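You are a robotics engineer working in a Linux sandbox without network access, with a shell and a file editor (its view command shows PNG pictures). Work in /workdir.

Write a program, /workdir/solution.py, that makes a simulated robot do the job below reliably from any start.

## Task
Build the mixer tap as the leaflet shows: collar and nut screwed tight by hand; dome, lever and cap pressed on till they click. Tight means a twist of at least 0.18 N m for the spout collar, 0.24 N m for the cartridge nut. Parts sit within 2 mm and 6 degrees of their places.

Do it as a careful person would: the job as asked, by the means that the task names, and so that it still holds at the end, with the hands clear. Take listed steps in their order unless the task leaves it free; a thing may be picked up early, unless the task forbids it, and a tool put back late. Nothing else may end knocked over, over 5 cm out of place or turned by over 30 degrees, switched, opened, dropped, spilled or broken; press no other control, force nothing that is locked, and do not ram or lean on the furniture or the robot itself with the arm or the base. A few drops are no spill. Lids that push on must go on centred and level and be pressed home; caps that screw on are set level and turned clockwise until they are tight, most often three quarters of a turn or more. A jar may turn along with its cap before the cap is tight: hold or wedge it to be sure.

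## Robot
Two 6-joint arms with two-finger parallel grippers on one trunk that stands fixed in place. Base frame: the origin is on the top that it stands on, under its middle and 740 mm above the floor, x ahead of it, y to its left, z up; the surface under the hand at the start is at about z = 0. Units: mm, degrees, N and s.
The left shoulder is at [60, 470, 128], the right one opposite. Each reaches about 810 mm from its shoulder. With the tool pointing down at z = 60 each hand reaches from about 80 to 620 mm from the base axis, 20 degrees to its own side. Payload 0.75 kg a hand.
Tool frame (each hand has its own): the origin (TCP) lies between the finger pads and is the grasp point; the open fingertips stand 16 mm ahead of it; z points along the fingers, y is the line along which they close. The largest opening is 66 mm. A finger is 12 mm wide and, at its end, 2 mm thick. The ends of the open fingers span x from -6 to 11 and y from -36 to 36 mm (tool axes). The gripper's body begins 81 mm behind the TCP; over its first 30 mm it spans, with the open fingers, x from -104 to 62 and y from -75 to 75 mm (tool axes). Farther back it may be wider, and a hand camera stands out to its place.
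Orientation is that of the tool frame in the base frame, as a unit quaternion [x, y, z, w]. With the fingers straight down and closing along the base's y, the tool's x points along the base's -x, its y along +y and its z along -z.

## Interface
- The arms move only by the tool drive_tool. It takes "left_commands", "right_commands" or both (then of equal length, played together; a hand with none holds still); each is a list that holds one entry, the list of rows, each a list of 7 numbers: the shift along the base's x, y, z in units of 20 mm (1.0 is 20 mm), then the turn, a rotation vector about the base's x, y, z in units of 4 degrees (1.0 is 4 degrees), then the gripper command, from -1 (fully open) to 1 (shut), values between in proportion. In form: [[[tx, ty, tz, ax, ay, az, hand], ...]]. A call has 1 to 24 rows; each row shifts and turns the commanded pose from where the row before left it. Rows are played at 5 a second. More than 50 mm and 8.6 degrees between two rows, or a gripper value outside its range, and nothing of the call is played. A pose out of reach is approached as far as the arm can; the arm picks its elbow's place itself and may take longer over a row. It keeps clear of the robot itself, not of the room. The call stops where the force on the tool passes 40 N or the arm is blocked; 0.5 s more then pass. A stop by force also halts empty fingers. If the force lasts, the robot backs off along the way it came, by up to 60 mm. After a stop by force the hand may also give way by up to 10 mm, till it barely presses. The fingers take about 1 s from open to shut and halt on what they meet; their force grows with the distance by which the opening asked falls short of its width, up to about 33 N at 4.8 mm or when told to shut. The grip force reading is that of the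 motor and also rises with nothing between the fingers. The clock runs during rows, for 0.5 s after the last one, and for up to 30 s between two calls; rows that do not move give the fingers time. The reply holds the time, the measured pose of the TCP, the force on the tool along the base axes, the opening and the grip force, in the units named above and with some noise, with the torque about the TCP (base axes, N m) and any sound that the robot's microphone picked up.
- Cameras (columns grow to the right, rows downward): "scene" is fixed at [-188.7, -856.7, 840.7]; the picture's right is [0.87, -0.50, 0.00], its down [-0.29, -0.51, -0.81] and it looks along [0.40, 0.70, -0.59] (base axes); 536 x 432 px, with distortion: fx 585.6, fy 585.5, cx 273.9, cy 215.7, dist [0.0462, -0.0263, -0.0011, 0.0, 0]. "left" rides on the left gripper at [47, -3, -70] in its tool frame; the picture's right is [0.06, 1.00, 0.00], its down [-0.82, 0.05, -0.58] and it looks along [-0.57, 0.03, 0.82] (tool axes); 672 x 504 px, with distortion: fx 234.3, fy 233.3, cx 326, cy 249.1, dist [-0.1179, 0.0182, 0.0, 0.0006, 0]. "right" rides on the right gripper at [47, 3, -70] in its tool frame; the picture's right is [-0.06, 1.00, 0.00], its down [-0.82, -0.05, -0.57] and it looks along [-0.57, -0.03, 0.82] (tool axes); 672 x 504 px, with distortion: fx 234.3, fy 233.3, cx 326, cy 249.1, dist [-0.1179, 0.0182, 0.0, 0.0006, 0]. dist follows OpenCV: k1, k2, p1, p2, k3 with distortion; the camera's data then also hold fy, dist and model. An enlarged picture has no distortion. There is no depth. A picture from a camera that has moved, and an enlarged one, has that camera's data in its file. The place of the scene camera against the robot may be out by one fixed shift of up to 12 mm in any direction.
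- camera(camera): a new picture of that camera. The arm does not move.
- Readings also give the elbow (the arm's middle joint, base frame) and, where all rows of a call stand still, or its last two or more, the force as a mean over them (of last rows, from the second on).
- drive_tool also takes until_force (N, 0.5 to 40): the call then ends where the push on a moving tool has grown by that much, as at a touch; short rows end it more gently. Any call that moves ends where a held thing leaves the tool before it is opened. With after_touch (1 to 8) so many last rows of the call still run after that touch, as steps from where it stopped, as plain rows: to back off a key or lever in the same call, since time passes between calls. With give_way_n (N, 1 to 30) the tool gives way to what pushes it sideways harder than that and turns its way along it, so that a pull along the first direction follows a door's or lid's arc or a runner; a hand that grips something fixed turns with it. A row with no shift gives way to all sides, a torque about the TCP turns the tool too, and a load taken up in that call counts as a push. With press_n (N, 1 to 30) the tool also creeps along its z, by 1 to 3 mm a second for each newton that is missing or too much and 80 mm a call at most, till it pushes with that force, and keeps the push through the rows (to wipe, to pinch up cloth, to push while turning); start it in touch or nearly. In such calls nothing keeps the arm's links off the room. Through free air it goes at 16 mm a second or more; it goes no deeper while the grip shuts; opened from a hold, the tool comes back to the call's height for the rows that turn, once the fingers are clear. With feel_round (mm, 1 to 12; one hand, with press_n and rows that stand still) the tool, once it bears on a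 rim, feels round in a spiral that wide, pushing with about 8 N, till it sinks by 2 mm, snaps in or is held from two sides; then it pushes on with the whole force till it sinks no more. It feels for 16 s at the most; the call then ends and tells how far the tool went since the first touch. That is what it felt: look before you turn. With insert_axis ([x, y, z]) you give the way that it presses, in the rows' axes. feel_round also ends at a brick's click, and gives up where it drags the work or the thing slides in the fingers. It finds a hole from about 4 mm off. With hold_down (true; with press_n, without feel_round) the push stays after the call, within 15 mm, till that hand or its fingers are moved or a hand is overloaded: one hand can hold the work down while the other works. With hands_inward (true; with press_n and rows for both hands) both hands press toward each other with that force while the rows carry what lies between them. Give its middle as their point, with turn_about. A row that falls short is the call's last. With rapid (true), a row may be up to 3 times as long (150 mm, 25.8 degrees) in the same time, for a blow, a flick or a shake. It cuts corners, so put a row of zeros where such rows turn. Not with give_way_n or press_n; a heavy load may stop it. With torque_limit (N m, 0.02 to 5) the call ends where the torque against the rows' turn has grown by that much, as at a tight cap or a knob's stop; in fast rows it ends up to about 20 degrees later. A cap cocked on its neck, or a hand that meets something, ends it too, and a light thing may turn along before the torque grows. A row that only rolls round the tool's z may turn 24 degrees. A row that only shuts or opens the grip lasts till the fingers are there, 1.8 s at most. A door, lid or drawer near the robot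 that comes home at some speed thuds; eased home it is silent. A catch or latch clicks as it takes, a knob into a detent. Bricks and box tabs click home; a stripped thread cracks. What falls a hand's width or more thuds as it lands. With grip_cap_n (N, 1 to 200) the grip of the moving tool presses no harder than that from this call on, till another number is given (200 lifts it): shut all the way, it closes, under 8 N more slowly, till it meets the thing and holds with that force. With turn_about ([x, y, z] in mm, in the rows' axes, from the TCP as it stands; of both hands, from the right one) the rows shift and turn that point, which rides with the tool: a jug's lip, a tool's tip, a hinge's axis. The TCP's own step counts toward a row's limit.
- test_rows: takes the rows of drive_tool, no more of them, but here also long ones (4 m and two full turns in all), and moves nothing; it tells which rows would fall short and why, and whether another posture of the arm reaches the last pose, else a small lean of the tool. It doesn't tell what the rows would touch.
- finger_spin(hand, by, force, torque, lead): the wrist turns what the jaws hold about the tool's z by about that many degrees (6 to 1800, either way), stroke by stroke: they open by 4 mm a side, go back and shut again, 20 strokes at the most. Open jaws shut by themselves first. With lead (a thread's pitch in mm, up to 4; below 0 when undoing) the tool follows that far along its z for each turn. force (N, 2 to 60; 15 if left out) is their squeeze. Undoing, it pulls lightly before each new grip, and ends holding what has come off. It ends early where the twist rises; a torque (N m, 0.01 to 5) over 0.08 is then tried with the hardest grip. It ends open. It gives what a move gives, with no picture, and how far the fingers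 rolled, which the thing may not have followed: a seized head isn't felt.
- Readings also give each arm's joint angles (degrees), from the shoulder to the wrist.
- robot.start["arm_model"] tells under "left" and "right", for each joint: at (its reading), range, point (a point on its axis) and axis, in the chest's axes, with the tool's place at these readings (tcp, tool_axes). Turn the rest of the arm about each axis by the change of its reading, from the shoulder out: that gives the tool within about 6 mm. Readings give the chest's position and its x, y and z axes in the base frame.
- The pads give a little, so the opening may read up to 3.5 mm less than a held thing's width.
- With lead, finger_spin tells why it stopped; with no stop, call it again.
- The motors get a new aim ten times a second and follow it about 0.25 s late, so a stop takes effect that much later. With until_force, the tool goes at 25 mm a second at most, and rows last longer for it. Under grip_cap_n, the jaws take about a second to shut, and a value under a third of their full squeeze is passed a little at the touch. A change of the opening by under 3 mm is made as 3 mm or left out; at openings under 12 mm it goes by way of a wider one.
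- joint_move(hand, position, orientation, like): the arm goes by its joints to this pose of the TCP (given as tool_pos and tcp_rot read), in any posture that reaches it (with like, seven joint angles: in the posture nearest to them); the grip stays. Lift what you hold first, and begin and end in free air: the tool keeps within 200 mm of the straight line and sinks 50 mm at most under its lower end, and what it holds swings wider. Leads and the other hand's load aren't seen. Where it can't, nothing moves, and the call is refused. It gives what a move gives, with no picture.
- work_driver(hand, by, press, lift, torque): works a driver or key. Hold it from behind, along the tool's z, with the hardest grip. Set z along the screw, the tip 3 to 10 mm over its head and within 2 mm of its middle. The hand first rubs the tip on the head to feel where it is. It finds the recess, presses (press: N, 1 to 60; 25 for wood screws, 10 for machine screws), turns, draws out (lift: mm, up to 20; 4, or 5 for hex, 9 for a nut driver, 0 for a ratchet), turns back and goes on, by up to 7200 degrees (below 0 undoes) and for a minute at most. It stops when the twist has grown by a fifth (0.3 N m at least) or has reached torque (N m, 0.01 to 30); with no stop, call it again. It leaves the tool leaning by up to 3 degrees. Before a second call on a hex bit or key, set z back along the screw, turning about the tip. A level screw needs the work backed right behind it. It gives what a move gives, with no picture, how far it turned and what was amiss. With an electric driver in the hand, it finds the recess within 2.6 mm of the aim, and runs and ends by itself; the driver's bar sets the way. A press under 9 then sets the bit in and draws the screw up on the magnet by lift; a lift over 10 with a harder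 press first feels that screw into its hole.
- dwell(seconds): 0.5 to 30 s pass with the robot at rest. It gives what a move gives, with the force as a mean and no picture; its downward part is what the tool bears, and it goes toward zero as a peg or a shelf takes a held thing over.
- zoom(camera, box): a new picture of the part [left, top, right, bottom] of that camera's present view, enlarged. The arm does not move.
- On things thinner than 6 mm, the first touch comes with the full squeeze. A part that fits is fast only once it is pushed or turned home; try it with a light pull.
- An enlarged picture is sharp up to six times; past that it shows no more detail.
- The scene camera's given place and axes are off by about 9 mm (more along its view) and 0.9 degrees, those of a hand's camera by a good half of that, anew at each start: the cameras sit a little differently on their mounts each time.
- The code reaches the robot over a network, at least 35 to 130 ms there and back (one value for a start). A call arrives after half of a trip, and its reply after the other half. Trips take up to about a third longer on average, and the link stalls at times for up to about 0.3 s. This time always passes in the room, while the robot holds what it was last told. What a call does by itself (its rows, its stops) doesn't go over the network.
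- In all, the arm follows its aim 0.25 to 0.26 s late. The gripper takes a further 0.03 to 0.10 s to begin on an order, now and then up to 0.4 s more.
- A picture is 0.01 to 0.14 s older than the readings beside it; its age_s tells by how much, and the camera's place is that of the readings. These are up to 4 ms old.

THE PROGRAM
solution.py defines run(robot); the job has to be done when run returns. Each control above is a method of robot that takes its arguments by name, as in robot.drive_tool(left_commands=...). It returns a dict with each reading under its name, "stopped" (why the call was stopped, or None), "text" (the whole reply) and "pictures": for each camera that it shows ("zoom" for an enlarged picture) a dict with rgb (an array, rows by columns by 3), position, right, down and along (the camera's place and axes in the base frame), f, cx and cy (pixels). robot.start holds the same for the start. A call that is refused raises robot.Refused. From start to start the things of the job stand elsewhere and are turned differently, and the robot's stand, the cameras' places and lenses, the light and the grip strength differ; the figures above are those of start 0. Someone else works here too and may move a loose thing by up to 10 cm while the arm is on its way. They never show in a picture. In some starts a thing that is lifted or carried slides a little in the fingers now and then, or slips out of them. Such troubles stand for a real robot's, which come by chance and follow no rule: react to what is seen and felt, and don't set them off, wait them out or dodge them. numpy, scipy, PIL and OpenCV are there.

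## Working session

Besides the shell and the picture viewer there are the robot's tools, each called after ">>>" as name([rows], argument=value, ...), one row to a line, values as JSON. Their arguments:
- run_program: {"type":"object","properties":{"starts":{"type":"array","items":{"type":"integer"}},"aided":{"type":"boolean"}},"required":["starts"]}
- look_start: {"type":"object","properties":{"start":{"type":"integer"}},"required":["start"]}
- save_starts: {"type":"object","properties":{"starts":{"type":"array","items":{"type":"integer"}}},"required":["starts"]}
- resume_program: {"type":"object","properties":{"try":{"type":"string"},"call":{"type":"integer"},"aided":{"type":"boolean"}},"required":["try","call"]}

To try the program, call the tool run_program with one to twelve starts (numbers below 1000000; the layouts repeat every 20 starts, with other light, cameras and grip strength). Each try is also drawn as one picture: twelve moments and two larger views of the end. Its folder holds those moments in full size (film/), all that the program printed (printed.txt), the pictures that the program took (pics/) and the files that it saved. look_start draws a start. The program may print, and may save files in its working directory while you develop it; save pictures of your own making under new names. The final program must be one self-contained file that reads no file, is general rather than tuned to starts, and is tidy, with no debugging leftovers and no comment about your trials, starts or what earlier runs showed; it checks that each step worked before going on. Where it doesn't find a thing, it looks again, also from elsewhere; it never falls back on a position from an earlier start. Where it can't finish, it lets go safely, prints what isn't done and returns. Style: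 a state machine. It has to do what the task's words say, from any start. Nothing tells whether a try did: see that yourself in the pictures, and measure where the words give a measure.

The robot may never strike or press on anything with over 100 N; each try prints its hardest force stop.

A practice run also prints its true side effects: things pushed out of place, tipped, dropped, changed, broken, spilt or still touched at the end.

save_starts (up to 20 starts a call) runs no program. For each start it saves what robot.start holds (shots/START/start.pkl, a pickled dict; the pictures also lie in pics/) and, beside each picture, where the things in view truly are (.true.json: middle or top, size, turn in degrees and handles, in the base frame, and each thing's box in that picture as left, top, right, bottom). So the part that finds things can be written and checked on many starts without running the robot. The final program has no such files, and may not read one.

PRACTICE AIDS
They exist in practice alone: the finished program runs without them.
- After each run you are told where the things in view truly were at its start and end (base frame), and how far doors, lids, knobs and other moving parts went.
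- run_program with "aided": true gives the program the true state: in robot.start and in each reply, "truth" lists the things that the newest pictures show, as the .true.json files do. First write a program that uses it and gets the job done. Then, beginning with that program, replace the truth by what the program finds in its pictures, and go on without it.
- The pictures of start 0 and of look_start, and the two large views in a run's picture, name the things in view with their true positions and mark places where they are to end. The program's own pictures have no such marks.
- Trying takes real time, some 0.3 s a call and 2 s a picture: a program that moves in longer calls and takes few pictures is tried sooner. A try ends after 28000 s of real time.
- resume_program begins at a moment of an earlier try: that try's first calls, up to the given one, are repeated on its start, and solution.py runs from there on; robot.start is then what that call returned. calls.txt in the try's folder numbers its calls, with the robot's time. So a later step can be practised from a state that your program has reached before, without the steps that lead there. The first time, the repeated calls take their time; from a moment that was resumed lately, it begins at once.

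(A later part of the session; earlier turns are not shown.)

>>> run_program(starts=[260,261,262,263,264,266,269,270], aided=true)

```text
start 260: the program ran to its end; ended at 652 s after 412 calls; force stops 0; side effects: none; picture: runs/038_start260/film.png
truly, at the start (base frame, mm): slide ring middle [470.0, 255.0, 27.0], turned 180.0 degrees; tap spout middle [416.0, 155.0, 52.0], turned -90.0 degrees; slide ring middle [380.0, 255.0, 27.0], turned 180.0 degrees; tap cartridge middle [479.0, -133.0, 54.0], turned 5.0 degrees; spout collar middle [261.0, 224.0, 19.0], turned 115.0 degrees; cartridge nut middle [420.0, -175.0, 23.0], turned -90.0 degrees; dome cover middle [488.0, -208.0, 22.0], turned -101.0 degrees; tap lever middle [447.0, -275.0, 32.0], turned -90.0 degrees; lever cap middle [330.0, -265.0, 26.0], turned -90.0 degrees; tap body middle [370.0, -15.0, 87.0], turned -90.0 degrees; tap parts board middle [370.0, -15.0, 31.0], turned -90.0 degrees; mixer tap leaflet middle [672.0, -90.0, 133.0], turned -93.0 degrees
truly, at the end (base frame, mm): slide ring middle [470.0, 255.0, 27.0], turned 180.0 degrees; tap spout middle [416.0, 155.0, 52.0], turned -90.0 degrees; slide ring middle [380.0, 255.0, 27.0], turned 180.0 degrees; tap cartridge middle [369.0, -18.0, 157.0], turned -91.0 degrees; spout collar middle [261.0, 224.0, 19.0], turned 115.0 degrees; cartridge nut middle [420.0, -175.0, 23.0], turned -90.0 degrees; dome cover middle [488.0, -208.0, 22.0], turned -101.0 degrees; tap lever middle [327.0, -18.0, 205.0], turned -91.0 degrees; lever cap middle [369.0, -18.0, 212.0], turned -24.0 degrees; tap body middle [368.0, -19.0, 87.0], turned -90.0 degrees; tap parts board middle [370.0, -15.0, 31.0], turned -90.0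 degrees; mixer tap leaflet middle [672.0, -90.0, 133.0], turned -93.0 degrees

start 261: the program ran to its end; ended at 622 s after 416 calls; force stops 0; side effects: none; picture: runs/038_start261/film.png
truly, at the start (base frame, mm): slide ring middle [470.0, 255.0, 27.0], turned 180.0 degrees; tap spout middle [416.0, 155.0, 52.0], turned -90.0 degrees; slide ring middle [380.0, 255.0, 27.0], turned 180.0 degrees; tap cartridge middle [495.0, -1.0, 54.0], turned -107.0 degrees; spout collar middle [275.0, 241.0, 19.0], turned 136.0 degrees; cartridge nut middle [513.0, -136.0, 23.0], turned -76.0 degrees; dome cover middle [520.0, -211.0, 22.0], turned 83.0 degrees; tap lever middle [447.0, -275.0, 32.0], turned -90.0 degrees; lever cap middle [330.0, -265.0, 26.0], turned -90.0 degrees; tap body middle [370.0, -15.0, 87.0], turned -90.0 degrees; tap parts board middle [370.0, -15.0, 31.0], turned -90.0 degrees; mixer tap leaflet middle [684.0, 43.0, 133.0], turned -86.0 degrees
truly, at the end (base frame, mm): slide ring middle [470.0, 255.0, 27.0], turned 180.0 degrees; tap spout middle [416.0, 155.0, 52.0], turned -90.0 degrees; slide ring middle [380.0, 255.0, 27.0], turned 180.0 degrees; tap cartridge middle [371.0, -15.0, 157.0], turned -90.0 degrees; spout collar middle [275.0, 241.0, 19.0], turned 136.0 degrees; cartridge nut middle [513.0, -136.0, 23.0], turned -76.0 degrees; dome cover middle [520.0, -211.0, 22.0], turned 83.0 degrees; tap lever middle [329.0, -15.0, 205.0], turned -90.0 degrees; lever cap middle [371.0, -15.0, 212.0], turned -113.0 degrees; tap body middle [370.0, -15.0, 87.0], turned -90.0 degrees; tap parts board middle [370.0, -15.0, 31.0], turned -90.0 degrees; mixer tap leaflet middle [684.0, 43.0, 133.0], turned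 -86.0 degrees

start 262: the program ran to its end; ended at 688 s after 462 calls; force stops 0; side effects: none; picture: runs/038_start262/film.png
truly, at the start (base frame, mm): slide ring middle [470.0, 255.0, 27.0], turned 180.0 degrees; tap spout middle [416.0, 155.0, 52.0], turned -90.0 degrees; slide ring middle [380.0, 255.0, 27.0], turned 180.0 degrees; tap cartridge middle [521.0, 68.0, 54.0], turned 40.0 degrees; spout collar middle [205.0, 202.0, 17.0], turned -40.0 degrees; cartridge nut middle [420.0, -211.0, 23.0], turned 131.0 degrees; dome cover middle [528.0, -195.0, 22.0], turned -159.0 degrees; tap lever middle [447.0, -275.0, 32.0], turned -90.0 degrees; lever cap middle [330.0, -265.0, 26.0], turned -90.0 degrees; tap body middle [370.0, -15.0, 87.0], turned -90.0 degrees; tap parts board middle [370.0, -15.0, 31.0], turned -90.0 degrees; mixer tap leaflet middle [690.0, -10.0, 133.0], turned -88.0 degrees
truly, at the end (base frame, mm): slide ring middle [470.0, 255.0, 27.0], turned 180.0 degrees; tap spout middle [416.0, 155.0, 52.0], turned -90.0 degrees; slide ring middle [380.0, 255.0, 27.0], turned 180.0 degrees; tap cartridge middle [367.0, -21.0, 157.0], turned -91.0 degrees; spout collar middle [204.0, 202.0, 17.0], turned -39.0 degrees; cartridge nut middle [420.0, -211.0, 23.0], turned 131.0 degrees; dome cover middle [528.0, -195.0, 22.0], turned -160.0 degrees; tap lever middle [325.0, -21.0, 205.0], turned -90.0 degrees; lever cap middle [367.0, -21.0, 212.0], turned -127.0 degrees; tap body middle [367.0, -21.0, 87.0], turned -90.0 degrees; tap parts board middle [370.0, -15.0, 31.0], turned -90.0 degrees; mixer tap leaflet middle [690.0, -10.0, 133.0], turned -88.0 degrees

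start 263: the program ran to its end; ended at 773 s after 536 calls; force stops 0; side effects: none; picture: runs/038_start263/film.png
truly, at the start (base frame, mm): slide ring middle [470.0, 205.0, 27.0], turned 180.0 degrees; tap spout middle [416.0, 105.0, 52.0], turned -90.0 degrees; slide ring middle [380.0, 205.0, 27.0], turned 180.0 degrees; tap cartridge middle [516.0, -16.0, 54.0], turned 54.0 degrees; spout collar middle [260.0, 177.0, 19.0], turned -70.0 degrees; cartridge nut middle [420.0, -225.0, 23.0], turned -90.0 degrees; dome cover middle [535.0, -211.0, 21.0], turned 164.0 degrees; tap lever middle [447.0, -325.0, 32.0], turned -90.0 degrees; lever cap middle [330.0, -315.0, 26.0], turned -90.0 degrees; tap body middle [370.0, -65.0, 87.0], turned -90.0 degrees; tap parts board middle [370.0, -65.0, 31.0], turned -90.0 degrees; mixer tap leaflet middle [680.0, -92.0, 133.0], turned -91.0 degrees
truly, at the end (base frame, mm): slide ring middle [470.0, 205.0, 27.0], turned 180.0 degrees; tap spout middle [416.0, 105.0, 52.0], turned -90.0 degrees; slide ring middle [380.0, 205.0, 27.0], turned 180.0 degrees; tap cartridge middle [370.0, -67.0, 157.0], turned -90.0 degrees; spout collar middle [260.0, 177.0, 19.0], turned -70.0 degrees; cartridge nut middle [420.0, -225.0, 23.0], turned -90.0 degrees; dome cover middle [537.0, -212.0, 20.0], turned 165.0 degrees; tap lever middle [328.0, -67.0, 205.0], turned -90.0 degrees; lever cap middle [370.0, -67.0, 212.0], turned -155.0 degrees; tap body middle [370.0, -67.0, 87.0], turned -90.0 degrees; tap parts board middle [370.0, -65.0, 31.0], turned -90.0 degrees; mixer tap leaflet middle [680.0, -92.0, 133.0], turned -91.0 degrees

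start 264: the program ran to its end; ended at 736 s after 475 calls; force stops 0; side effects: none; picture: runs/038_start264/film.png
truly, at the start (base frame, mm): slide ring middle [470.0, 255.0, 27.0], turned 180.0 degrees; tap spout middle [416.0, 155.0, 52.0], turned -90.0 degrees; slide ring middle [380.0, 255.0, 27.0], turned 180.0 degrees; tap cartridge middle [340.0, -175.0, 56.0], turned -90.0 degrees; spout collar middle [195.0, 209.0, 15.0], turned -99.0 degrees; cartridge nut middle [420.0, -175.0, 23.0], turned -90.0 degrees; dome cover middle [512.0, -4.0, 22.0], turned 78.0 degrees; tap lever middle [447.0, -275.0, 32.0], turned -90.0 degrees; lever cap middle [330.0, -265.0, 26.0], turned -90.0 degrees; tap body middle [370.0, -15.0, 87.0], turned -90.0 degrees; tap parts board middle [370.0, -15.0, 31.0], turned -90.0 degrees; mixer tap leaflet middle [658.0, 11.0, 133.0], turned -89.0 degrees
truly, at the end (base frame, mm): slide ring middle [470.0, 255.0, 27.0], turned 180.0 degrees; tap spout middle [416.0, 155.0, 52.0], turned -90.0 degrees; slide ring middle [380.0, 255.0, 27.0], turned 180.0 degrees; tap cartridge middle [369.0, -17.0, 157.0], turned -91.0 degrees; spout collar middle [194.0, 209.0, 14.0], turned -99.0 degrees; cartridge nut middle [420.0, -175.0, 23.0], turned -90.0 degrees; dome cover middle [512.0, -4.0, 22.0], turned 78.0 degrees; tap lever middle [327.0, -17.0, 205.0], turned -91.0 degrees; lever cap middle [369.0, -17.0, 212.0], turned -160.0 degrees; tap body middle [370.0, -17.0, 87.0], turned -90.0 degrees; tap parts board middle [370.0, -15.0, 31.0], turned -90.0 degrees; mixer tap leaflet middle [658.0, 11.0, 133.0], turned -89.0 degrees
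lever, insert: it has caught at the rim
lever, insert: it has caught at the rim
cap, insert: it has caught at the rim

start 266: the program ran to its end; ended at 972 s after 613 calls; force stops 0; side effects: none; picture: runs/038_start266/film.png
truly, at the start (base frame, mm): slide ring middle [470.0, 255.0, 27.0], turned 180.0 degrees; tap spout middle [416.0, 155.0, 52.0], turned -90.0 degrees; slide ring middle [380.0, 255.0, 27.0], turned 180.0 degrees; tap cartridge middle [340.0, -175.0, 56.0], turned -90.0 degrees; spout collar middle [199.0, 218.0, 15.0], turned 134.0 degrees; cartridge nut middle [523.0, -108.0, 23.0], turned -40.0 degrees; dome cover middle [432.0, -190.0, 22.0], turned 135.0 degrees; tap lever middle [447.0, -275.0, 32.0], turned -90.0 degrees; lever cap middle [330.0, -265.0, 26.0], turned -90.0 degrees; tap body middle [370.0, -15.0, 87.0], turned -90.0 degrees; tap parts board middle [370.0, -15.0, 31.0], turned -90.0 degrees; mixer tap leaflet middle [670.0, 0.0, 133.0], turned -89.0 degrees
truly, at the end (base frame, mm): slide ring middle [470.0, 255.0, 27.0], turned 180.0 degrees; tap spout middle [416.0, 155.0, 52.0], turned -90.0 degrees; slide ring middle [380.0, 255.0, 27.0], turned 180.0 degrees; tap cartridge middle [370.0, -15.0, 157.0], turned -91.0 degrees; spout collar middle [198.0, 218.0, 15.0], turned 134.0 degrees; cartridge nut middle [523.0, -108.0, 23.0], turned -40.0 degrees; dome cover middle [432.0, -190.0, 22.0], turned 135.0 degrees; tap lever middle [328.0, -14.0, 205.0], turned -91.0 degrees; lever cap middle [370.0, -15.0, 212.0], turned 20.0 degrees; tap body middle [369.0, -15.0, 87.0], turned -90.0 degrees; tap parts board middle [370.0, -15.0, 31.0], turned -90.0 degrees; mixer tap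 leaflet middle [670.0, 0.0, 133.0], turned -89.0 degrees
lever, lay_down: the right arm stopped: stopped in row 6 (right hand): the held thing left the tool; the commanded pose is now the measured one
cap, insert: it has caught at the rim
cap, insert: it has caught at the rim
cap, insert: it has caught at the rim
cap, insert: it has caught at the rim
cap, press: the right arm stopped: stopped in row 5 (right hand): the held thing left the tool; the commanded pose is now the measured one

start 269: the program ran to its end; ended at 748 s after 452 calls; force stops 0; side effects: none; picture: runs/038_start269/film.png
truly, at the start (base frame, mm): slide ring middle [470.0, 255.0, 27.0], turned 180.0 degrees; tap spout middle [416.0, 155.0, 52.0], turned -90.0 degrees; slide ring middle [380.0, 255.0, 27.0], turned 180.0 degrees; tap cartridge middle [416.0, -213.0, 54.0], turned 84.0 degrees; spout collar middle [199.0, 205.0, 15.0], turned -14.0 degrees; cartridge nut middle [519.0, -67.0, 23.0], turned -35.0 degrees; dome cover middle [485.0, -207.0, 22.0], turned 47.0 degrees; tap lever middle [447.0, -275.0, 32.0], turned -90.0 degrees; lever cap middle [330.0, -265.0, 26.0], turned -90.0 degrees; tap body middle [370.0, -15.0, 87.0], turned -90.0 degrees; tap parts board middle [370.0, -15.0, 31.0], turned -90.0 degrees; mixer tap leaflet middle [682.0, -1.0, 133.0], turned -93.0 degrees
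truly, at the end (base frame, mm): slide ring middle [470.0, 255.0, 27.0], turned 180.0 degrees; tap spout middle [416.0, 155.0, 52.0], turned -90.0 degrees; slide ring middle [380.0, 255.0, 27.0], turned 180.0 degrees; tap cartridge middle [370.0, -15.0, 157.0], turned -90.0 degrees; spout collar middle [198.0, 205.0, 15.0], turned -14.0 degrees; cartridge nut middle [519.0, -67.0, 23.0], turned -35.0 degrees; dome cover middle [485.0, -207.0, 22.0], turned 47.0 degrees; tap lever middle [328.0, -15.0, 205.0], turned -90.0 degrees; lever cap middle [447.0, -195.0, 22.0], turned 166.0 degrees; tap body middle [370.0, -15.0, 87.0], turned -90.0 degrees; tap parts board middle [370.0, -15.0, 31.0], turned -90.0 degrees; orange t-shirt middle [674.0, -434.0, 43.0], its own corners (two of the hem, then the upper outer ends) [[680.0, -527.0, 3.0], [654.0, -423.0, 2.0], [801.0, -514.0, 12.0], [613.0, -502.0, 1.0]], the middle of its top edge [704.0, -323.0, 5.0], 12% lying open
cap, bring: the right arm stopped: stopped in row 14 (right hand): the held thing left the tool; the commanded pose is now the measured one
cap, locate: it is not here
cap, locate: it is not here
cap, locate: it is not here
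cap, locate: it is not here
cap, locate: it is not here
cap, locate: it is not here
cap, locate: it is not here
cap, locate: it is not here
Not done: cap, the spout's direction

start 270: the program ran to its end; ended at 691 s after 473 calls; force stops 0; side effects: none; picture: runs/038_start270/film.png
truly, at the start (base frame, mm): slide ring middle [470.0, 255.0, 27.0], turned 180.0 degrees; tap spout middle [416.0, 155.0, 52.0], turned -90.0 degrees; slide ring middle [380.0, 255.0, 27.0], turned 180.0 degrees; tap cartridge middle [340.0, -175.0, 56.0], turned -90.0 degrees; spout collar middle [222.0, 200.0, 19.0], turned -28.0 degrees; cartridge nut middle [527.0, -126.0, 23.0], turned -16.0 degrees; dome cover middle [509.0, -17.0, 22.0], turned -90.0 degrees; tap lever middle [447.0, -275.0, 32.0], turned -90.0 degrees; lever cap middle [330.0, -265.0, 26.0], turned -90.0 degrees; tap body middle [370.0, -15.0, 87.0], turned -90.0 degrees; tap parts board middle [370.0, -15.0, 31.0], turned -90.0 degrees; mixer tap leaflet middle [678.0, 34.0, 133.0], turned -93.0 degrees
truly, at the end (base frame, mm): slide ring middle [470.0, 255.0, 27.0], turned 180.0 degrees; tap spout middle [416.0, 155.0, 52.0], turned -90.0 degrees; slide ring middle [380.0, 255.0, 27.0], turned 180.0 degrees; tap cartridge middle [369.0, -18.0, 157.0], turned -90.0 degrees; spout collar middle [222.0, 200.0, 19.0], turned -28.0 degrees; cartridge nut middle [527.0, -126.0, 23.0], turned -16.0 degrees; dome cover middle [509.0, -17.0, 22.0], turned -90.0 degrees; tap lever middle [327.0, -18.0, 205.0], turned -89.0 degrees; lever cap middle [369.0, -18.0, 212.0], turned -23.0 degrees; tap body middle [368.0, -18.0, 87.0], turned -90.0 degrees; tap parts board middle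 [370.0, -15.0, 31.0], turned -90.0 degrees; mixer tap leaflet middle [678.0, 34.0, 133.0], turned -93.0 degrees
lever, insert: it has caught at the rim
```

```bash
cd /workdir && for r in runs/038_*; do grep -h TRIAL $r/log.txt | sed "s/^TRIAL/${r: -3}/" ; done | python -c "
import sys,re
import numpy as np
for l in sorted(sys.stdin,key=lambda l:(l.split()[1],l.split()[5])):
    w=l.split(); v=[np.array(x.split(),float) for x in re.findall(r'\[([^\]]*)\]',l)]
    if w[5]=='none': continue
    print(w[0],w[1],w[4],w[5],w[6],'land',v[1].round(1),'end',v[2].round(1),'seen',v[3].round(1),l[l.index('tilt'):].strip())
"; grep -h TRIAL runs/038_*/log.txt | grep none | awk '{print $2}' | sort | uniq -c; grep -h -i 'feel\|felt' runs/038_*/log.txt | grep '#' | cut -c1-260 | head -8
```

```text
260 cap 27 feel4 IN land [ -0.4   2.2 214.6] end [-2.800e+00  1.000e-01  2.114e+02] seen [ -3.    0.6 211.3] tilt 1.6 1.2 dt 17 Fz 6 9 snap 0
260 cap 28 feel4 IN land [ -0.7   2.2 214.5] end [ -3.7  -1.5 211.7] seen [ -3.8  -1.6 211.5] tilt 1.1 3.0 dt 17 Fz 6 9 snap 0
261 cap 29 feel4 IN land [ -1.4  -1.8 213.9] end [  2.5  -0.7 211.7] seen [  2.1  -0.6 211.9] tilt 0.8 1.3 dt 17 Fz 5 7 snap 0
262 cap 27 feel4 IN land [  1.3   0.6 214.7] end [ -4.9  -1.  212.2] seen [ -4.7  -1.1 212.2] tilt 1.9 1.6 dt 17 Fz 9 0 snap 0
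263 cap 48 feel4 IN land [ 2.00e+00 -1.00e-01  2.15e+02] end [ -1.3  -1.5 212. ] seen [ -2.3  -1.3 212.3] tilt 1.7 1.2 dt 17 Fz 6 5 snap 0
263 cap 48 feel4 OUT land [  3.3  -0.6 215.7] end [  2.4  -0.3 215.8] seen [  1.8   0.  215.7] tilt 1.2 0.6 dt 17 Fz 9 5 snap 0
264 cap 48 feel4 IN land [  1.9   2.5 214.8] end [ -2.2  -1.6 211.7] seen [ -2.1  -1.4 211.5] tilt 1.3 2.4 dt 17 Fz 8 6 snap 0
264 cap 48 feel4 IN land [ -1.1   1.8 214.9] end [ -3.2  -0.3 211.9] seen [ -3.2  -0.  211.9] tilt 1.6 3.3 dt 17 Fz 5 8 snap 0
266 cap 52 feel4 OUT land [  2.8   2.  215.1] end [  1.1   1.4 215.2] seen [  0.9   1.4 215.2] tilt 0.9 0.7 dt 17 Fz 7 5 snap 0
270 cap 28 feel4 IN land [ -1.2   1.5 214.6] end [ 1.800e+00 -1.000e-01  2.109e+02] seen [ 1.80e+00 -1.00e-01  2.11e+02] tilt 1.4 1.6 dt 17 Fz 6 7 snap 0
270 cap 30 feel4 IN land [ -0.4  -2.4 214.7] end [ -1.4  -0.7 211.4] seen [ -1.4  -1.  211. ] tilt 1.9 1.5 dt 17 Fz 8 9 snap 0
261 cap 24 feel9 IN land [  1.4  -0.6 214.9] end [ -1.3  -0.6 211.4] seen [ -1.3  -0.4 211. ] tilt 0.4 0.4 dt 17 Fz 9 7 snap 0
261 cap 28 feel9 IN land [  1.9   0.6 214.9] end [  2.2   0.9 211.8] seen [  2.1   0.5 211.7] tilt 1.1 2.7 dt 17 Fz 5 8 snap 0
262 cap 31 feel9 IN land [ -0.7  -2.  214.8] end [-3.800e+00  2.000e-01  2.118e+02] seen [ -3.9  -0.  211.4] tilt 1.5 2.3 dt 17 Fz 6 7 snap 0
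263 cap 49 feel9 OUT land [  3.3  -1.8 215.1] end [ -2.3   3.6 214.5] seen [ -2.3   3.5 214.5] tilt 1.3 1.1 dt 17 Fz 9 2 snap 0
264 cap 50 feel9 IN land [  2.8   1.9 214.5] end [  1.2   2.7 212. ] seen [  1.3   2.7 212.2] tilt 2.0 2.1 dt 17 Fz 7 9 snap 0
266 cap 48 feel9 IN land [  1.2  -1.7 214.6] end [  2.4   3.6 211.6] seen [  1.8   3.9 212.2] tilt 1.2 1.1 dt 17 Fz 7 7 snap 0
266 cap 52 feel9 OUT land [  4.2   1.5 214.9] end [ -0.7   0.4 215.4] seen [ -0.3   1.  215.6] tilt 1.2 1.2 dt 17 Fz 9 5 snap 0
270 cap 26 feel9 IN land [  2.9   0.4 213.5] end [ -2.4  -1.  211.2] seen [ -2.7  -1.5 210.9] tilt 0.1 0.1 dt 17 Fz 6 8 snap 0
261 cap 32 grope IN land [  0.8   1.6 214.6] end [ 9.00e-01 -2.00e-01  2.11e+02] seen [7.000e-01 1.000e-01 2.115e+02] tilt 1.3 1.2 dt 21 Fz 6 11 snap 0
262 cap 27 grope OUT land [ -0.6  -2.7 214.6] end [  4.2  -4.1 214.8] seen [  4.2  -4.  214.9] tilt 1.2 2.0 dt 25 Fz 6 8 snap 0
263 cap 49 grope IN land [  3.1   1.3 215.6] end [-2.000e-01 -1.400e+00  2.119e+02] seen [ -0.3  -1.2 211.8] tilt 1.2 2.8 dt 41 Fz 7 14 snap 0
263 cap 52 grope OUT land [  2.2   1.7 215.3] end [  2.5  -1.8 215.2] seen [  2.4  -1.9 215.2] tilt 2.0 3.1 dt 41 Fz 6 13 snap 0
264 cap 48 grope IN land [  0.3   2.  215.1] end [  0.7   0.  212.2] seen [  0.5  -0.3 212. ] tilt 1.0 1.4 dt 15 Fz 6 11 snap 0
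266 cap 52 grope IN land [ -0.3  -0.5 214.9] end [ -2.2   1.2 211.4] seen [ -2.2   1.4 211.5] tilt 0.9 2.3 dt 10 Fz 6 12 snap 0
266 cap 54 grope OUT land [  1.   -1.4 215. ] end [ -1.3  -5.6 215.2] seen [ -1.2  -5.6 215.2] tilt 0.8 2.7 dt 43 Fz 6 15 snap 0
270 cap 25 grope IN land [ -1.4   1.2 214.3] end [  0.9  -0.5 210.9] seen [  0.7  -0.7 210.9] tilt 1.1 0.1 dt 21 Fz 6 2 snap 0
270 cap 31 grope IN land [  2.3   0.7 214.5] end [  1.7   0.5 211.6] seen [  1.4   0.6 211.4] tilt 1.3 2.5 dt 26 Fz 6 12 snap 0
260 lever 29 feel4 IN land [ -1.4  -1.  198.3] end [  0.8  -0.8 184.2] seen [  0.4  -0.6 184.4] tilt 1.1 2.0 dt 4 Fz 6 3 snap 0
261 lever 32 feel4 IN land [ -1.3  -1.2 198.4] end [  1.2  -1.4 184.4] seen [  1.4  -1.2 184. ] tilt 1.0 2.5 dt 4 Fz 4 2 snap 0
262 lever 26 feel4 IN land [  0.8   1.2 199.8] end [  2.1  -2.2 184.1] seen [  0.7  -1.2 184.7] tilt 1.1 1.5 dt 8 Fz 6 2 snap 0
263 lever 46 feel4 IN land [  0.8   1.1 200.4] end [  3.   -3.  185.3] seen [  2.4  -3.1 185.5] tilt 1.1 1.5 dt 7 Fz 5 3 snap 0
264 lever 49 feel4 IN land [ -0.7  -1.  199.5] end [  2.7  -1.8 184. ] seen [  2.6  -2.1 184.7] tilt 0.8 1.9 dt 7 Fz 6 2 snap 0
269 lever 27 feel4 IN land [ -1.2  -0.6 198.3] end [  1.1  -0.5 184. ] seen [8.000e-01 1.000e-01 1.842e+02] tilt 1.0 2.4 dt 4 Fz 5 2 snap 0
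260 lever 30 feel9 OUT land [ -1.    1.3 199.4] end [  0.4   1.7 199.5] seen [  0.2   1.9 199.7] tilt 1.6 2.9 dt 17 Fz 7 7 snap 0
260 lever 28 feel9 IN land [  2.2   1.5 199.5] end [  2.1  -0.4 183.7] seen [ 1.600e+00 -1.000e-01  1.842e+02] tilt 0.9 1.2 dt 6 Fz 6 3 snap 0
262 lever 27 feel9 IN land [ -1.7   1.2 200.2] end [  2.3  -1.8 184.2] seen [  1.6  -0.8 184.6] tilt 1.1 0.9 dt 12 Fz 6 1 snap 0
262 lever 26 feel9 IN land [ -0.9   0.8 199.8] end [  2.2  -1.4 184. ] seen [  1.2  -0.5 184.6] tilt 1.2 1.7 dt 12 Fz 6 0 snap 0
264 lever 45 feel9 OUT land [ -0.9   2.  199.6] end [  2.7   3.  200.2] seen [  3.    3.  200.2] tilt 0.9 1.5 dt 17 Fz 6 10 snap 0
264 lever 45 feel9 IN land [ -1.7  -0.8 199.5] end [  2.3  -1.6 183.8] seen [  1.9  -1.  184.3] tilt 1.2 1.4 dt 17 Fz 7 1 snap 0
266 lever 45 feel9 IN land [  1.4  -1.8 200.2] end [  3.5   2.4 185.7] seen [  3.4   2.  186.4] tilt 0.5 2.1 dt 18 Fz 10 1 snap 0
266 lever 49 feel9 IN land [  0.6  -1.3 201. ] end [  4.    2.2 186. ] seen [  3.7   2.7 186. ] tilt 0.9 0.9 dt 10 Fz 5 2 snap 0
269 lever 26 feel9 IN land [ -0.9   2.  200.2] end [  0.5   0.2 183.9] seen [-3.000e-01 -1.000e-01  1.842e+02] tilt 0.7 0.3 dt 10 Fz 6 0 snap 0
269 lever 28 feel9 IN land [ -2.1  -0.9 199.8] end [  0.6  -0.9 184.1] seen [  0.2  -0.2 184.5] tilt 0.6 2.2 dt 4 Fz 5 1 snap 0
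270 lever 24 feel9 IN land [ -1.2  -1.  198.3] end [  0.8  -0.7 184.1] seen [  0.4  -0.9 184.3] tilt 1.1 2.5 dt 4 Fz 6 5 snap 0
260 lever 28 grope IN land [ -1.6   0.5 199.7] end [ -1.1  -1.8 194.8] seen [ -1.2  -1.7 195.1] tilt 0.9 0.9 dt 17 Fz 5 1 snap 0
262 lever 27 grope IN land [ -2.   -1.1 199.9] end [ -0.9  -0.  194.3] seen [ -1.2   0.7 194.2] tilt 1.7 1.3 dt 10 Fz 7 1 snap 0
263 lever 44 grope IN land [  2.8  -0.8 200.7] end [ -1.2  -5.2 194.1] seen [ -1.3  -5.6 194.2] tilt 0.7 1.3 dt 25 Fz 8 1 snap 0
263 lever 45 grope IN land [ -2.1  -1.4 200.4] end [ -1.7  -4.8 193.4] seen [ -2.1  -4.6 193.6] tilt 1.0 1.6 dt 29 Fz 7 2 snap 0
264 lever 48 grope IN land [  1.1   1.2 199.3] end [ -0.6  -4.5 194.1] seen [  0.   -5.  194.4] tilt 0.7 3.4 dt 13 Fz 5 1 snap 0
266 lever 47 grope IN land [ -0.6  -0.3 200.3] end [  1.2   4.6 192.9] seen [  1.2   4.6 194. ] tilt 0.7 1.4 dt 29 Fz 9 0 snap 0
269 lever 26 grope OUT land [  1.5   1.6 199.7] end [  3.6  -1.4 197.9] seen [  2.8  -1.5 198.3] tilt 1.6 0.8 dt 16 Fz 7 9 snap 0
270 lever 23 grope IN land [  0.    1.8 199.8] end [1.000e-01 2.100e+00 1.921e+02] seen [ -0.4   2.5 192.1] tilt 1.1 0.7 dt 21 Fz 7 2 snap 0
     14 cap
     23 lever
```

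```bash
cd /workdir && export OMP_NUM_THREADS=1 OPENBLAS_NUM_THREADS=1 && grep -n 'SETBACK\|STATE\|located\|scan\|seek\|lead' runs/038_start269/log.txt | awk -F: '$1>0' | tail -48 | cut -c1-220; cat src/i_search.py
```

```text
258:STATE examine cap right call 315 t 471.1 real 759
261:STATE grasp cap right call 317 t 476.2 real 764
270:STATE bring cap right call 327 t 494.0 real 785
273:SETBACK cap bring the right arm stopped: stopped in row 14 (right hand): the held thing left the tool; the commanded pose is now the measured one
274:STATE recover cap right call 328 t 497.6 real 789
275:STATE scan cap right call 330 t 500.7 real 791
283:STATE choose cap right call 352 t 540.5 real 839
284:STATE examine cap right call 352 t 540.5 real 839
285:STATE locate cap right call 352 t 540.5 real 839
296:   located 0.38 [-0.59 -0.66  0.6  -3.79 20.83 -1.23] [(np.float64(0.63), array([  76., -182.,   19.])), (np.float64(0.59), array([  78., -183.,   20.]))]
297:SETBACK cap locate it is not here
298:STATE recover cap right call 363 t 573.4 real 868
299:STATE examine cap right call 365 t 580.6 real 872
300:STATE locate cap right call 365 t 580.6 real 872
311:   located 0.38 [  0.95  -1.53   1.79  17.29 -33.56   0.78] [(np.float64(0.66), array([  76., -182.,   20.])), (np.float64(0.59), array([  79., -184.,   20.]))]
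312:SETBACK cap locate it is not here
313:STATE recover cap right call 375 t 597.5 real 892
314:STATE examine cap right call 377 t 604.6 real 896
315:STATE locate cap right call 377 t 604.6 real 896
320:   located 0.25 [ 20.84  -8.18 -11.39   4.64 -40.77  -0.57] [(np.float64(0.19), array([ 221., -379.,    8.])), (np.float64(0.18), array([ 224., -386.,    7.]))]
321:SETBACK cap locate it is not here
322:STATE recover cap right call 387 t 622.4 real 1035
323:STATE examine cap right call 389 t 628.0 real 1038
324:STATE locate cap right call 389 t 628.0 real 1038
328:   located 0.2 [ -0.25  -1.11   8.28 179.74  -0.18  -2.85] [(np.float64(0.16), array([322., 238.,  11.])), (np.float64(0.15), array([328., 241.,   9.]))]
329:SETBACK cap locate it is not here
330:STATE recover cap left call 399 t 646.4 real 1057
331:STATE examine cap left call 401 t 651.9 real 1060
332:STATE locate cap left call 401 t 651.9 real 1060
338:   located 0.29 [  -9.57  -16.11    6.12 -137.22   64.38    6.11] [(np.float64(0.18), array([-42., -63.,  65.])), (np.float64(0.17), array([  3., -32.,  61.]))]
339:SETBACK cap locate it is not here
340:STATE recover cap right call 412 t 673.6 real 1082
341:STATE examine cap right call 414 t 679.7 real 1086
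342:STATE locate cap right call 414 t 679.7 real 1086
348:   located 0.29 [ 2.74 -0.21  2.67 -0.91 -6.08 -0.06] [(np.float64(0.23), array([-10.,  36.,  61.])), (np.float64(0.23), array([-52.,  60.,  58.]))]
349:SETBACK cap locate it is not here
350:STATE recover cap left call 424 t 695.4 real 1104
351:STATE examine cap left call 426 t 701.5 real 1107
352:STATE locate cap left call 426 t 701.5 real 1107
360:   located 0.34 [-1.22 -2.58 -0.71  3.06  5.43  4.63] [(np.float64(0.27), array([-10.,  36.,  61.])), (np.float64(0.21), array([-52.,  56.,  58.]))]
361:SETBACK cap locate it is not here
362:STATE recover cap left call 435 t 713.2 real 1124
363:STATE examine cap left call 437 t 720.2 real 1128
364:STATE locate cap left call 437 t 720.2 real 1128
372:   located 0.28 [-18.95   4.75   6.46  43.75  57.93   1.57] [(np.float64(0.23), array([ 31., -24.,  57.])), (np.float64(0.22), array([ 28., -41.,  58.]))]
373:SETBACK cap locate it is not here
374:STATE recover cap right call 447 t 735.3 real 1147
375:STATE give_up cap right call 449 t 742.4 real 1151


# ---------------------------------------------------------------- searching the table

LEAFLET_LEAN = 36.0
PEG_TOP = 46.0      # where the spout lodges when it falls back on its peg


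def directions(step, widest):
    """Unit vectors about step degrees apart that lean from z by no more than widest."""
    return [rot(tilt * along(turn)) @ Z for tilt in np.arange(0, widest + 1e-6, step)
            for turn in np.linspace(0, 360, max(1, round(360 * np.sin(np.radians(tilt)) / step)), endpoint=False)]


def warmth(view, pixels):
    """How much redder than the grey slab the picture is: wood has about 0.4."""
    tones = view.read(view.tones, pixels)
    return tones[..., 0] - tones[..., 2] - view.arm.white


def unhidden(eye, points, screens):
    samples = points[..., None, :] + (eye - points)[..., None, :] * np.linspace(0.0, 0.9, 22)[:, None]
    return np.all([solid.distance(samples).min(-1) > 0 for solid in screens] + [samples[..., 0, 0] < np.inf], 0)


def swung(shape, T, views):
    """A part turned about its own axis so that its bar lies on a grey band, and how clear that band is."""
    bar = shape.extras[0]
    line = carry(bar.T, np.outer(np.linspace(-0.7, 0.7, 12), bar.half[1] * Z if bar.is_round else bar.half[0] * X))
    poses, merits = [T @ pose(R=rot(angle * Z)) for angle in range(0, 360, 2)], np.zeros(180)
    points = np.array([carry(P, line) for P in poses])
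    for view in views:
        aside = 17 * unit(np.cross(points[:, -1:] - points[:, :1], points - view.eye))
        left, middle, right = (warmth(view, view.pixels(points + side * aside)) for side in (-1, 0, 1))
        merits += (np.clip(np.minimum(left, right) - middle, -0.1, 0.3) * view.shows(view.pixels(points))).mean(1)
    merits = gaussian_filter1d(merits / max(1, len(views)), 1.5, mode="wrap")
    return merits.max(), poses[merits.argmax()]


def keyed(T, view, least=0.08):
    """The cartridge turned about its own axis so that its red dot lies toward its -x, if either dot shows."""
    shoulder = np.array([[r * along(angle) + 39 * Z for r in (13.7, 14.7, 15.7)] for angle in range(0, 360, 2)])
    pixels, rays = view.pixels(carry(T, shoulder)), unit(carry(inverse(T), view.eye) - shoulder)
    hidden = CARTRIDGE.contains(shoulder[..., None, :] + rays[..., None, :] * np.linspace(1, 60, 40)[:, None]).any(-1)
    shown = (view.shows(pixels) & ~hidden).all(1)
    red, green, blue = gaussian_filter1d(view.read(view.tones, pixels).mean(1), 2, 0, mode="wrap").T
    merits = np.zeros(180)
    for tint, half_turns in ((blue - green, 0), ((red - green) / 3, 1)):
        spot = np.where(shown, tint - np.maximum(np.roll(tint, 9), np.roll(tint, -9)), 0)
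        merits += np.roll(np.maximum(spot, 0), 90 * half_turns)
    say('    key', 2 * merits.argmax(), round(merits.max(), 3), 'next', round(np.roll(merits, -merits.argmax())[10:-10].max(), 3))
    return T @ pose(R=rot(2 * merits.argmax() * Z)) if merits.max() > least else T


def find_leaflet(views):
    """The room that the leaflet's stand takes up, found by the straight foot of its grey face; None if it isn't seen."""
    grid = level_grid(BOARD_HALF[0], 380, -480, 480, 0, 2.0)
    pixels = [view.pixels(grid) for view in views]
    shown = np.array([view.shows(where) for view, where in zip(views, pixels)])
    grey = (np.array([np.abs(warmth(view, where)) < 0.2 for view, where in zip(views, pixels)]) & shown).sum(0)
    grey = cv2.morphologyEx(np.uint8(grey > 0.5 * shown.sum(0)), cv2.MORPH_CLOSE, np.ones((3, 3)))
    count, labels, stats, _ = cv2.connectedComponentsWithStats(cv2.morphologyEx(grey, cv2.MORPH_OPEN, np.ones((21, 21))))
    if count < 2:
        return None
    face = labels == 1 + stats[1:, cv2.CC_STAT_AREA].argmax()
    columns = np.flatnonzero(face.any(0))
    foot = grid[face.argmax(0)[columns], columns]
    slope, offset = theilslopes(foot[:, 0], foot[:, 1])[:2]
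    ends = foot[np.abs(foot[:, 0] - slope * foot[:, 1] - offset) < 8][[0, -1], 1]
    place = np.array([offset + slope * ends.mean() - 2, ends.mean(), 0])
    half = (ends[1] - ends[0]) / 2 * np.hypot(1, slope) + 4
    stand = pose(place, rot(-np.degrees(np.arctan(slope)) * Z) @ rot(LEAFLET_LEAN * Y))
    return box([0, -half, -20], [150, half, 335]).placed(stand)


def steepness(image):
    """The size of a colour picture's slope, and a complex number at twice its angle."""
    total = doubled = 0
    for colour in cv2.split(image):
        square = np.square(cv2.Sobel(colour, -1, 0, 1) + 1j * cv2.Sobel(colour, -1, 1, 0))
        total, doubled = total + np.abs(square), doubled + square
    return np.sqrt(total) / 8, doubled


class Search:
    """Pictures laid flat just over a support, in which the parts' outlines are sought tile by tile."""

    CELL, TILE, RIM = 1.5, 30, 60

    def __init__(self, views, support, middle, tiles, screens=()):
        self.views, self.screens = views, list(screens)
        self.floor = 2 * support.half[-1]
        self.level = self.floor + 12
        half = (self.TILE * np.array(tiles) / 2 + self.RIM - 0.5) * self.CELL
        self.grid = level_grid(*np.ravel([middle[:2] - half, middle[:2] + half], "F"), self.level, self.CELL)
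        self.ground = np.float32([self.floor * (support.distance(row - 18 * Z) < 0) for row in self.grid])
        self.fields, self.worths = (np.array(column) for column in zip(*map(self._lay_flat, views)))
        spots = slice(self.RIM + self.TILE // 2, -self.RIM, self.TILE)
        self.tiles = [(middle, self.views_of(middle)) for middle in self.grid[spots, spots].reshape(-1, 3)]

    def _lay_flat(self, view):
        """For each cell, in hundredths: its edge (at twice its angle), greyness and warmth; and the worth of every fifth."""
        rough, shape = self.grid[2::5, 2::5], self.ground.shape[::-1]
        pixels = view.pixels(rough).astype(np.float32)
        down, across = np.gradient(pixels, axis=(0, 1))
        worth = np.sqrt(np.abs(down[..., 0] * across[..., 1] - down[..., 1] * across[..., 0]))
        worth *= unit(view.eye - rough)[..., 2] * view.shows(pixels)
        worth *= [unhidden(view.eye, row, self.screens + view.screens) for row in rough]
        pixels = cv2.resize(pixels, shape)
        tones, shown = view.read(view.tones, pixels), view.shows(pixels) & (cv2.resize(worth, shape) > 0)
        (fine, doubled), (broad, _) = steepness(tones), steepness(blur(tones, 2.0))
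        sharp, warm = np.maximum(fine - broad, 0), (tones[..., 0] - tones[..., 2] - view.arm.white) * shown
        edge = doubled / (np.abs(doubled) + 1e-9) * sharp / (sharp + 0.02) * shown
        layers = blur(edge.real, 0.7), blur(edge.imag, 0.7), -np.where(shown, np.clip(warm, 0, 0.55), 0.45), warm
        return [np.int8(np.clip(100 * layer, -127, 127).round()) for layer in layers], worth

    def _windows(self, points, span):
        """The first cells of the squares of that many cells that have these points in their middles."""
        cells = np.round((points[..., :2] - self.grid[0, 0, :2]) / self.CELL).astype(int) - span // 2
        return np.moveaxis(np.clip(cells, 0, np.array(self.grid.shape[:2]) - span), -1, 0)

    def views_of(self, place, most=3):
        """The numbers of the pictures that show a place best, from different sides."""
        i, j = self._windows(place, 50) // 5
        worths = self.worths[:, i:i + 10, j:j + 10].reshape(len(self.views), -1)
        worths = worths.mean(1) * (worths > 0).mean(1) ** 4
        chosen = []
        while len(chosen) < most and worths.max() > 0.1:
            chosen.append(worths.argmax())
            worths = worths * [min(1, between(view.eye - place, self.views[chosen[-1]].eye - place) / 15)
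                               for view in self.views]
        return chosen

    def _has_tint(self, part, middle, chosen):
        i, j = self._windows(middle, 48)
        warm = np.median(self.fields[chosen, 3, i:i + 48, j:j + 48], 0) / 100
        return np.mean({"blue": warm < -0.4, "brass": warm > 0.75}.get(part.tint, True)) > 0.03

    def _slide(self, part, T, index, span):
        """How well an outline and a grey body agree with one picture, for each shift over a square."""
        eye, shape = self.views[index].eye, part.shape.turned
        points, normals = shape.sketch(carry(inverse(T), eye))
        normals = normals @ T[:3, :3].T
        angles = 2 * np.arctan2(normals[:, 1], normals[:, 0])
        spots = np.vstack(shape.top if abs(T[2, 2]) > 0.7 else shape.flank @ rot(heading(carry(inverse(T), eye)) * Z).T)
        greyness = (part.tint == "grey" and self.floor < SLAB_TOP) * np.repeat([2, -2], len(spots) // 2) / len(spots)
        weights = np.r_[np.cos(angles) / len(points), np.sin(angles) / len(points), greyness] / 100
        layers = np.repeat([0, 1, 2], [len(points), len(points), len(spots)])
        points = carry(T, np.vstack([points, points, spots]))
        i, j = self._windows(eye + (points - eye) * ((self.level - eye[2]) / (points[:, 2:] - eye[2])), span)
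        windows = sliding_window_view(self.fields[index], (span, span), (1, 2))[layers, i, j]
        return np.tensordot(weights.astype(np.float32), windows, 1)

    def _in_tile(self, part, middle, chosen, axes, taken):
        """For each of these axes: the best score and pose of a part's turned body in one tile, resting on something."""
        margin, lifts, shape = 10, np.arange(-12.0, 15, 2.0), part.shape
        i, j = self._windows(middle, self.TILE)
        room = np.min([solid.distance(self.grid[i:i + self.TILE, j:j + self.TILE]) for solid in taken], 0)
        for axis in axes:
            R = upright_to(axis)
            T = pose(middle * [1, 1, 0] - R @ shape.core, R)
            T = raised(T, self.floor - carry(T, shape.hull)[:, 2].min())
            feet = carry(T, shape.hull)
            feet = feet[feet[:, 2] < self.level]
            ground = sliding_window_view(self.ground, (self.TILE, self.TILE))[tuple(self._windows(feet, self.TILE))]
            afloat = lifts[:, None, None] - (ground - feet[:, 2, None, None]).max(0)
            afloat = np.minimum(np.abs(afloat), np.abs(afloat - part.stand * (axis[2] > 0.99) * (ground.min(0) > 0)))
            total = -0.03 * np.clip(afloat - 1, 0, 8) - 0.002 * min(25, between(axis, Z)) - 9 * (room < 0.4 * shape.radius)
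            for index in chosen:
                ray = carry(T, shape.core) - self.views[index].eye
                cells = np.clip(np.round(np.outer(lifts, ray[:2] / -ray[2]) / self.CELL), -margin, margin).astype(int)
                slid = sliding_window_view(self._slide(part, T, index, self.TILE + 2 * margin), total.shape[1:])
                total += slid[cells[:, 0] + margin, cells[:, 1] + margin] / len(chosen)
            k, *cell = np.unravel_index(total.argmax(), total.shape)
            yield total.max(), shifted(T, np.r_[(np.array(cell) - self.TILE // 2) * self.CELL, lifts[k]])

    def find(self, part, taken, widest, most):
        """The likeliest unlike poses, with their scores, of a part that leans by up to widest.

        It is clear of the solids that are taken; no more than most tiles are gone through finely.
        """
        tiles = [tile for tile in self.tiles if len(tile[1]) > 1 and self._has_tint(part, *tile)]
        tiles.sort(key=lambda tile: -max(score for score, _ in self._in_tile(part, *tile, directions(45, widest), taken)))
        found = (one for tile in tiles[:most] for one in self._in_tile(part, *tile, directions(12.5, widest), taken))
        best = []
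        for score, T in sorted(found, key=lambda one: -one[0]):
            if len(best) < 10 and all(size(T[:3, 3] - U[:3, 3]) > 25 or between(T[:3, 2], U[:3, 2]) > 30 for _, U in best):
                best.append((score, T))
        if part.has_bar:
            swings = [swung(part.shape, T, [self.views[k] for k in self.views_of(T[:3, 3], 4)]) for _, T in best]
            best = [(score + 2 * merit - 0.3, T) for (score, _), (merit, T) in zip(best, swings)]
        say('    runners', part.name, [(round(float(a), 2), carry(U, part.shape.middle).round().tolist(), round(tilt(U))) for a, U in sorted(best, key=lambda one: -one[0])[:3]])
        return sorted(best, key=lambda one: -one[0])


def unexplained(view, known, tint):
    """For each pixel: how far it has a part's colour rather than the wood's, and whether it shows no known thing."""
    warm = view.tones[..., 0] - view.tones[..., 2] - view.arm.white
    pixels = view.pixels(level_grid(-150, 150, -390, 390, BOARD_TOP, 10))
    wood = np.percentile(view.read(warm, pixels)[view.shows(pixels)], 60)
    alike = np.clip((warm - wood - 0.4) / 0.2 if tint == "brass" else (0.6 - warm / wood) / 0.3, 0, 1)
    free = view.free.copy()
    for solid in known + view.screens:
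        pixels = view.pixels(solid.skin(10.0))
        pixels = np.int32(pixels[np.abs(pixels - view.c).max(1) < 450])
        if len(pixels):
            cv2.fillConvexPoly(free, cv2.convexHull(pixels), 0)
    free = cv2.erode(free, np.ones((5, 5)))
    return np.dstack([alike * free, free]).astype(np.float32)


def find_lumps(views, known, part):
    """The three places where the pictures agree best on a lump of a part's colour and size."""
    grid = level_grid(-270, 300, -471, 471, BOARD_TOP + 10, 3.0)
    votes = sum(view.read(unexplained(view, known, part.tint), view.pixels(grid)) for view in views)
    share, width = np.square(votes[..., 0] / (votes[..., 1] + 0.5)), part.shape.radius / 3
    merits, places = blur(share, 0.7 * width) - 1.5 * blur(share, 2 * width), []
    while len(places) < 3:
        places.append(grid[np.unravel_index(merits.argmax(), merits.shape)])
        merits[np.linalg.norm(grid - places[-1], axis=-1) < 50] = -1
    return places


OVERVIEW = [(160, 110, -25, 32), (120, 260, 0, 22), (-100, 230, 0, 8), (20, 290, -70, 5), (-130, 200, -90, 5)]
SOUGHT = {CARTRIDGE: (100, 0.2), NUT: (25, 0.33), CAP: (25, 0.5), SPOUT: (25, 0.3), RING: (0, 0.5), DOME: (25, 0.45),
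          COLLAR: (25, 0.35), LEVER: (25, 0.3)}     # the widest lean and the least score


def overview(rig, swing):
    """Pictures of the whole table from above things that may be anywhere; swing turns the viewpoints."""
    views, leaflet = [], rig.solids.get("leaflet", [box([190, -480, 0], [600, 480, 290])])
    with rig.wary_of(box([-260, -480, 0], [190, 480, 110]), *leaflet):
        for arm in sorted(rig.arms, key=is_parked):
            side = np.sign(arm.shoulder[1])
            park(arm.other)
            for x, y, yaw, lean in OVERVIEW:
                for distance in (320, 360):
                    T = arm.facing(np.array([x, side * y, BOARD_TOP]), distance, side * (yaw + swing), lean, aside=5)
                    q = arm.posture(T)
                    if q is not None and arm.route(q) is not None:
                        arm.travel(q, rest=4)
                        views.append(arm.picture())
                        break
    return views


def seek(rig, part, views, T):
    """The likeliest poses, with their scores, of a part that lies any way up, about as high as at T and near there."""
    place, floor = carry(T, part.shape.core), carry(T, part.shape.hull)[:, 2].min()
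    support = rig.solids["board"][0] if floor < 30 else drum(50, 0, floor).placed(pose(place * [1, 1, 0]))
    others = [solid for other in rig.parts if other is not part and other.T is not None for solid in other.solids()]
    search = Search(views, support, place, [2 + int(part.has_bar * part.shape.reach / 32)] * 2)
    return search.find(part, rig.tap_solids() + rig.solids["leaflet"] + others, 90 if part.is_symmetric else 180, 6)


def fall_leads(rig, part, views, taken):
    """Places to look for a fallen part: on its peg, where lumps are seen, and on the slab."""
    feet = [drum(150, 0, 70).placed(pose(arm.shoulder * [1, 1, 0])) for arm in rig.arms]
    places = [[*peg.T[:2, 3], PEG_TOP] for peg in rig.solids.get("spout's holder", []) if part.shape is SPOUT]
    places += [[x, y, BOARD_TOP] for x, y, _ in find_lumps(views, taken + feet, part)]
    places += [[x, y, SLAB_TOP] for x in (-38, 38) for y in (-43, 43)]
    return [pose(place - part.shape.low * Z) for place in places]


def find_parts(rig, views):
    """Looks for the leaflet's stand, the cartridge's nest and every loose part.

    A part that may have fallen can lie any way up, also on the slab, and gets several leads to be followed up.
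    """
    leaflet = find_leaflet(views)
    if leaflet is not None:
        rig.solids["leaflet"] = [leaflet]
    if "leaflet" not in rig.solids:
        raise Setback("the leaflet's stand was not found")
    taken = rig.tap_solids() + rig.solids["leaflet"]
    search = Search(views, rig.solids["board"][0], 22.5 * X, (13, 20), taken)
    loose = [part for shape in SOUGHT for part in rig.parts if part.shape is shape and not part.mounted]
    for part in sorted(loose, key=lambda part: part.fallen):
        widest, least = SOUGHT[part.shape]
        part.leads = [T for score, T in search.find(part, taken, max(widest, 50 * part.fallen), 16)[:1] if score > least]
        if part.fallen:
            part.leads += fall_leads(rig, part, views, taken)
        rig.note(part, part.next_lead())
        taken = taken + rig.solids[part.name]
    if "nest" not in rig.solids:
        nest = Part("nest", NEST, (0, 0, 0, 0), [(0, 0, 0)], tint="wood")
        nests = [T for score, T in search.find(nest, taken, 0, 16)[:1] if score > 0.4]
        nested = [part.T for part in rig.parts if part.shape is CARTRIDGE and part.T is not None and tilt(part.T) < 7]
        for T in nests or nested:
            rig.solids["nest"] = [box([-26, -26, 0], [26, 26, 24]).placed(pose(T[:3, 3] * [1, 1, 0]))]
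```

```bash
cd /workdir && grep -n 'SETBACK cap press' runs/038_start266/log.txt; n=$(grep -n 'SETBACK cap press' runs/038_start266/log.txt | cut -d: -f1); sed -n "$((n-22)),$((n+22))p" runs/038_start266/log.txt | cut -c1-200
```

```text
582:SETBACK cap press the right arm stopped: stopped in row 5 (right hand): the held thing left the tool; the commanded pose is now the measured one
   part [ -0.49  -0.89 227.2 ] tilt 0.3 yaw 55.6 truth d [ 1.4  1.7 -0.6] tilt 1 yaw 107.0 open 17.4
STATE insert cap right call 572 t 920.9 real 1447
        miss [-0.19  0.41 -4.76] side 0.39 [-0.7  0.1  1.5]
        miss [-0.09  0.05 -1.84] side 0.1 [0.1 1.1 1.2]
        miss [-0.01 -0.    0.47] side 0.01 [-0.3  0.3  2.2]
   hover [ -0.33  -0.49 216.53] [-0.3  0.3  2.2]
        sink [ -0.18  -0.51 214.58] 1.2 [ 0.5 -0.6  1.8]
        sink [ -0.13   0.42 213.82] 3.5 [-0.3  0.1  4.6]
        sink [ -0.04   0.55 211.89] 4.5 [-0.9 -1.3  6.7]
        sink [  0.11   0.93 211.75] 7.4 [ 0.6 -1.1  9.9]
   refit cap 0.57 22 [-0.3  -0.05 -0.09 -0.06 -0.03 -0.  ]
   part [ -0.19   0.87 211.66] tilt 1.1 yaw 55.7 truth d [ 1.1  1.  -0.1] tilt 1 yaw 107.0 open 17.4
        sink [ -0.17   1.04 217.98] 2.8 [-0.1 -0.8 11.5]
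        sink [ -0.25   0.97 218.  ] 5.8 [-0.5 -0.1 12.3]
        sink [ -0.33   1.09 217.83] 8.7 [-0.2 -0.8 12.5]
        sink [ -0.4    1.15 217.83] 11.7 [-1.7 -0.7 14. ]
        sink [ -0.23   1.13 217.76] 14.6 [-2.  -1.7 15.3]
        sink [ -0.35   0.95 217.62] 17.5 [-0.3 -1.5 16.4]
   down [ -0.12   1.26 211.13] 3.4 [-0.3 -1.5 16.4]
STATE fasten cap right call 589 t 940.9 real 1491
STATE press cap right call 589 t 940.9 real 1491
   # 590 drive_tool stopped in row 5 (right hand): the held thing left the tool; the commanded pose is now the measured one
SETBACK cap press the right arm stopped: stopped in row 5 (right hand): the held thing left the tool; the commanded pose is now the measured one
STATE recover cap right call 590 t 942.4 real 1494
STATE inspect cap right call 592 t 945.2 real 1496
   slab not made out
   on tap cap 0.63 66 [-1.02 -1.02  0.79  0.18 -0.16  0.  ]
   part [ -1.02  -1.02 210.79] tilt 0.2 yaw 0.0 truth d [0.8 1.  0.8] tilt 0 yaw 110.0 open 66.0
STATE fasten cap right call 596 t 948.3 real 1501
STATE press cap right call 596 t 948.3 real 1501
        miss [ 0.05 -0.23 -2.78] side -0.17 [3.69 5.61 2.3 ]
        miss [ 0.28  0.11 -0.88] side -0.17 [2.79 4.71 1.6 ]
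        miss [ 0.54 -0.14 -0.14] side -0.53 [3.99 4.31 1.9 ]
   thumb 10 [  0.22   0.07 220.32] F [ 0.8  2.3 16.4] 3.1
   thumb 16 [  0.12  -0.08 220.22] F [-0.6  0.2 19.8] 3.1
   # 607 drive_tool heard: snap
   thumb 22 [ -0.02  -0.23 219.39] F [ 1.6  1.5 27.8] 3.1
STATE inspect cap right call 609 t 967.1 real 1522
   tap moved [1.93 1.28] 0.12 tilt [0.27 0.16] dz 0.05
   on tap cap 0.62 73 [ 0.86 -0.46 -0.13 -0.2   0.24  0.  ]
   part [  0.86  -0.46 209.87] tilt 0.3 yaw -0.0 truth d [-0.1  0.4 -0.3] tilt 0 yaw 110.0 open 66.0
STATE choose cap right call 613 t 971.5 real 1527
real 1527 cpu 113
```

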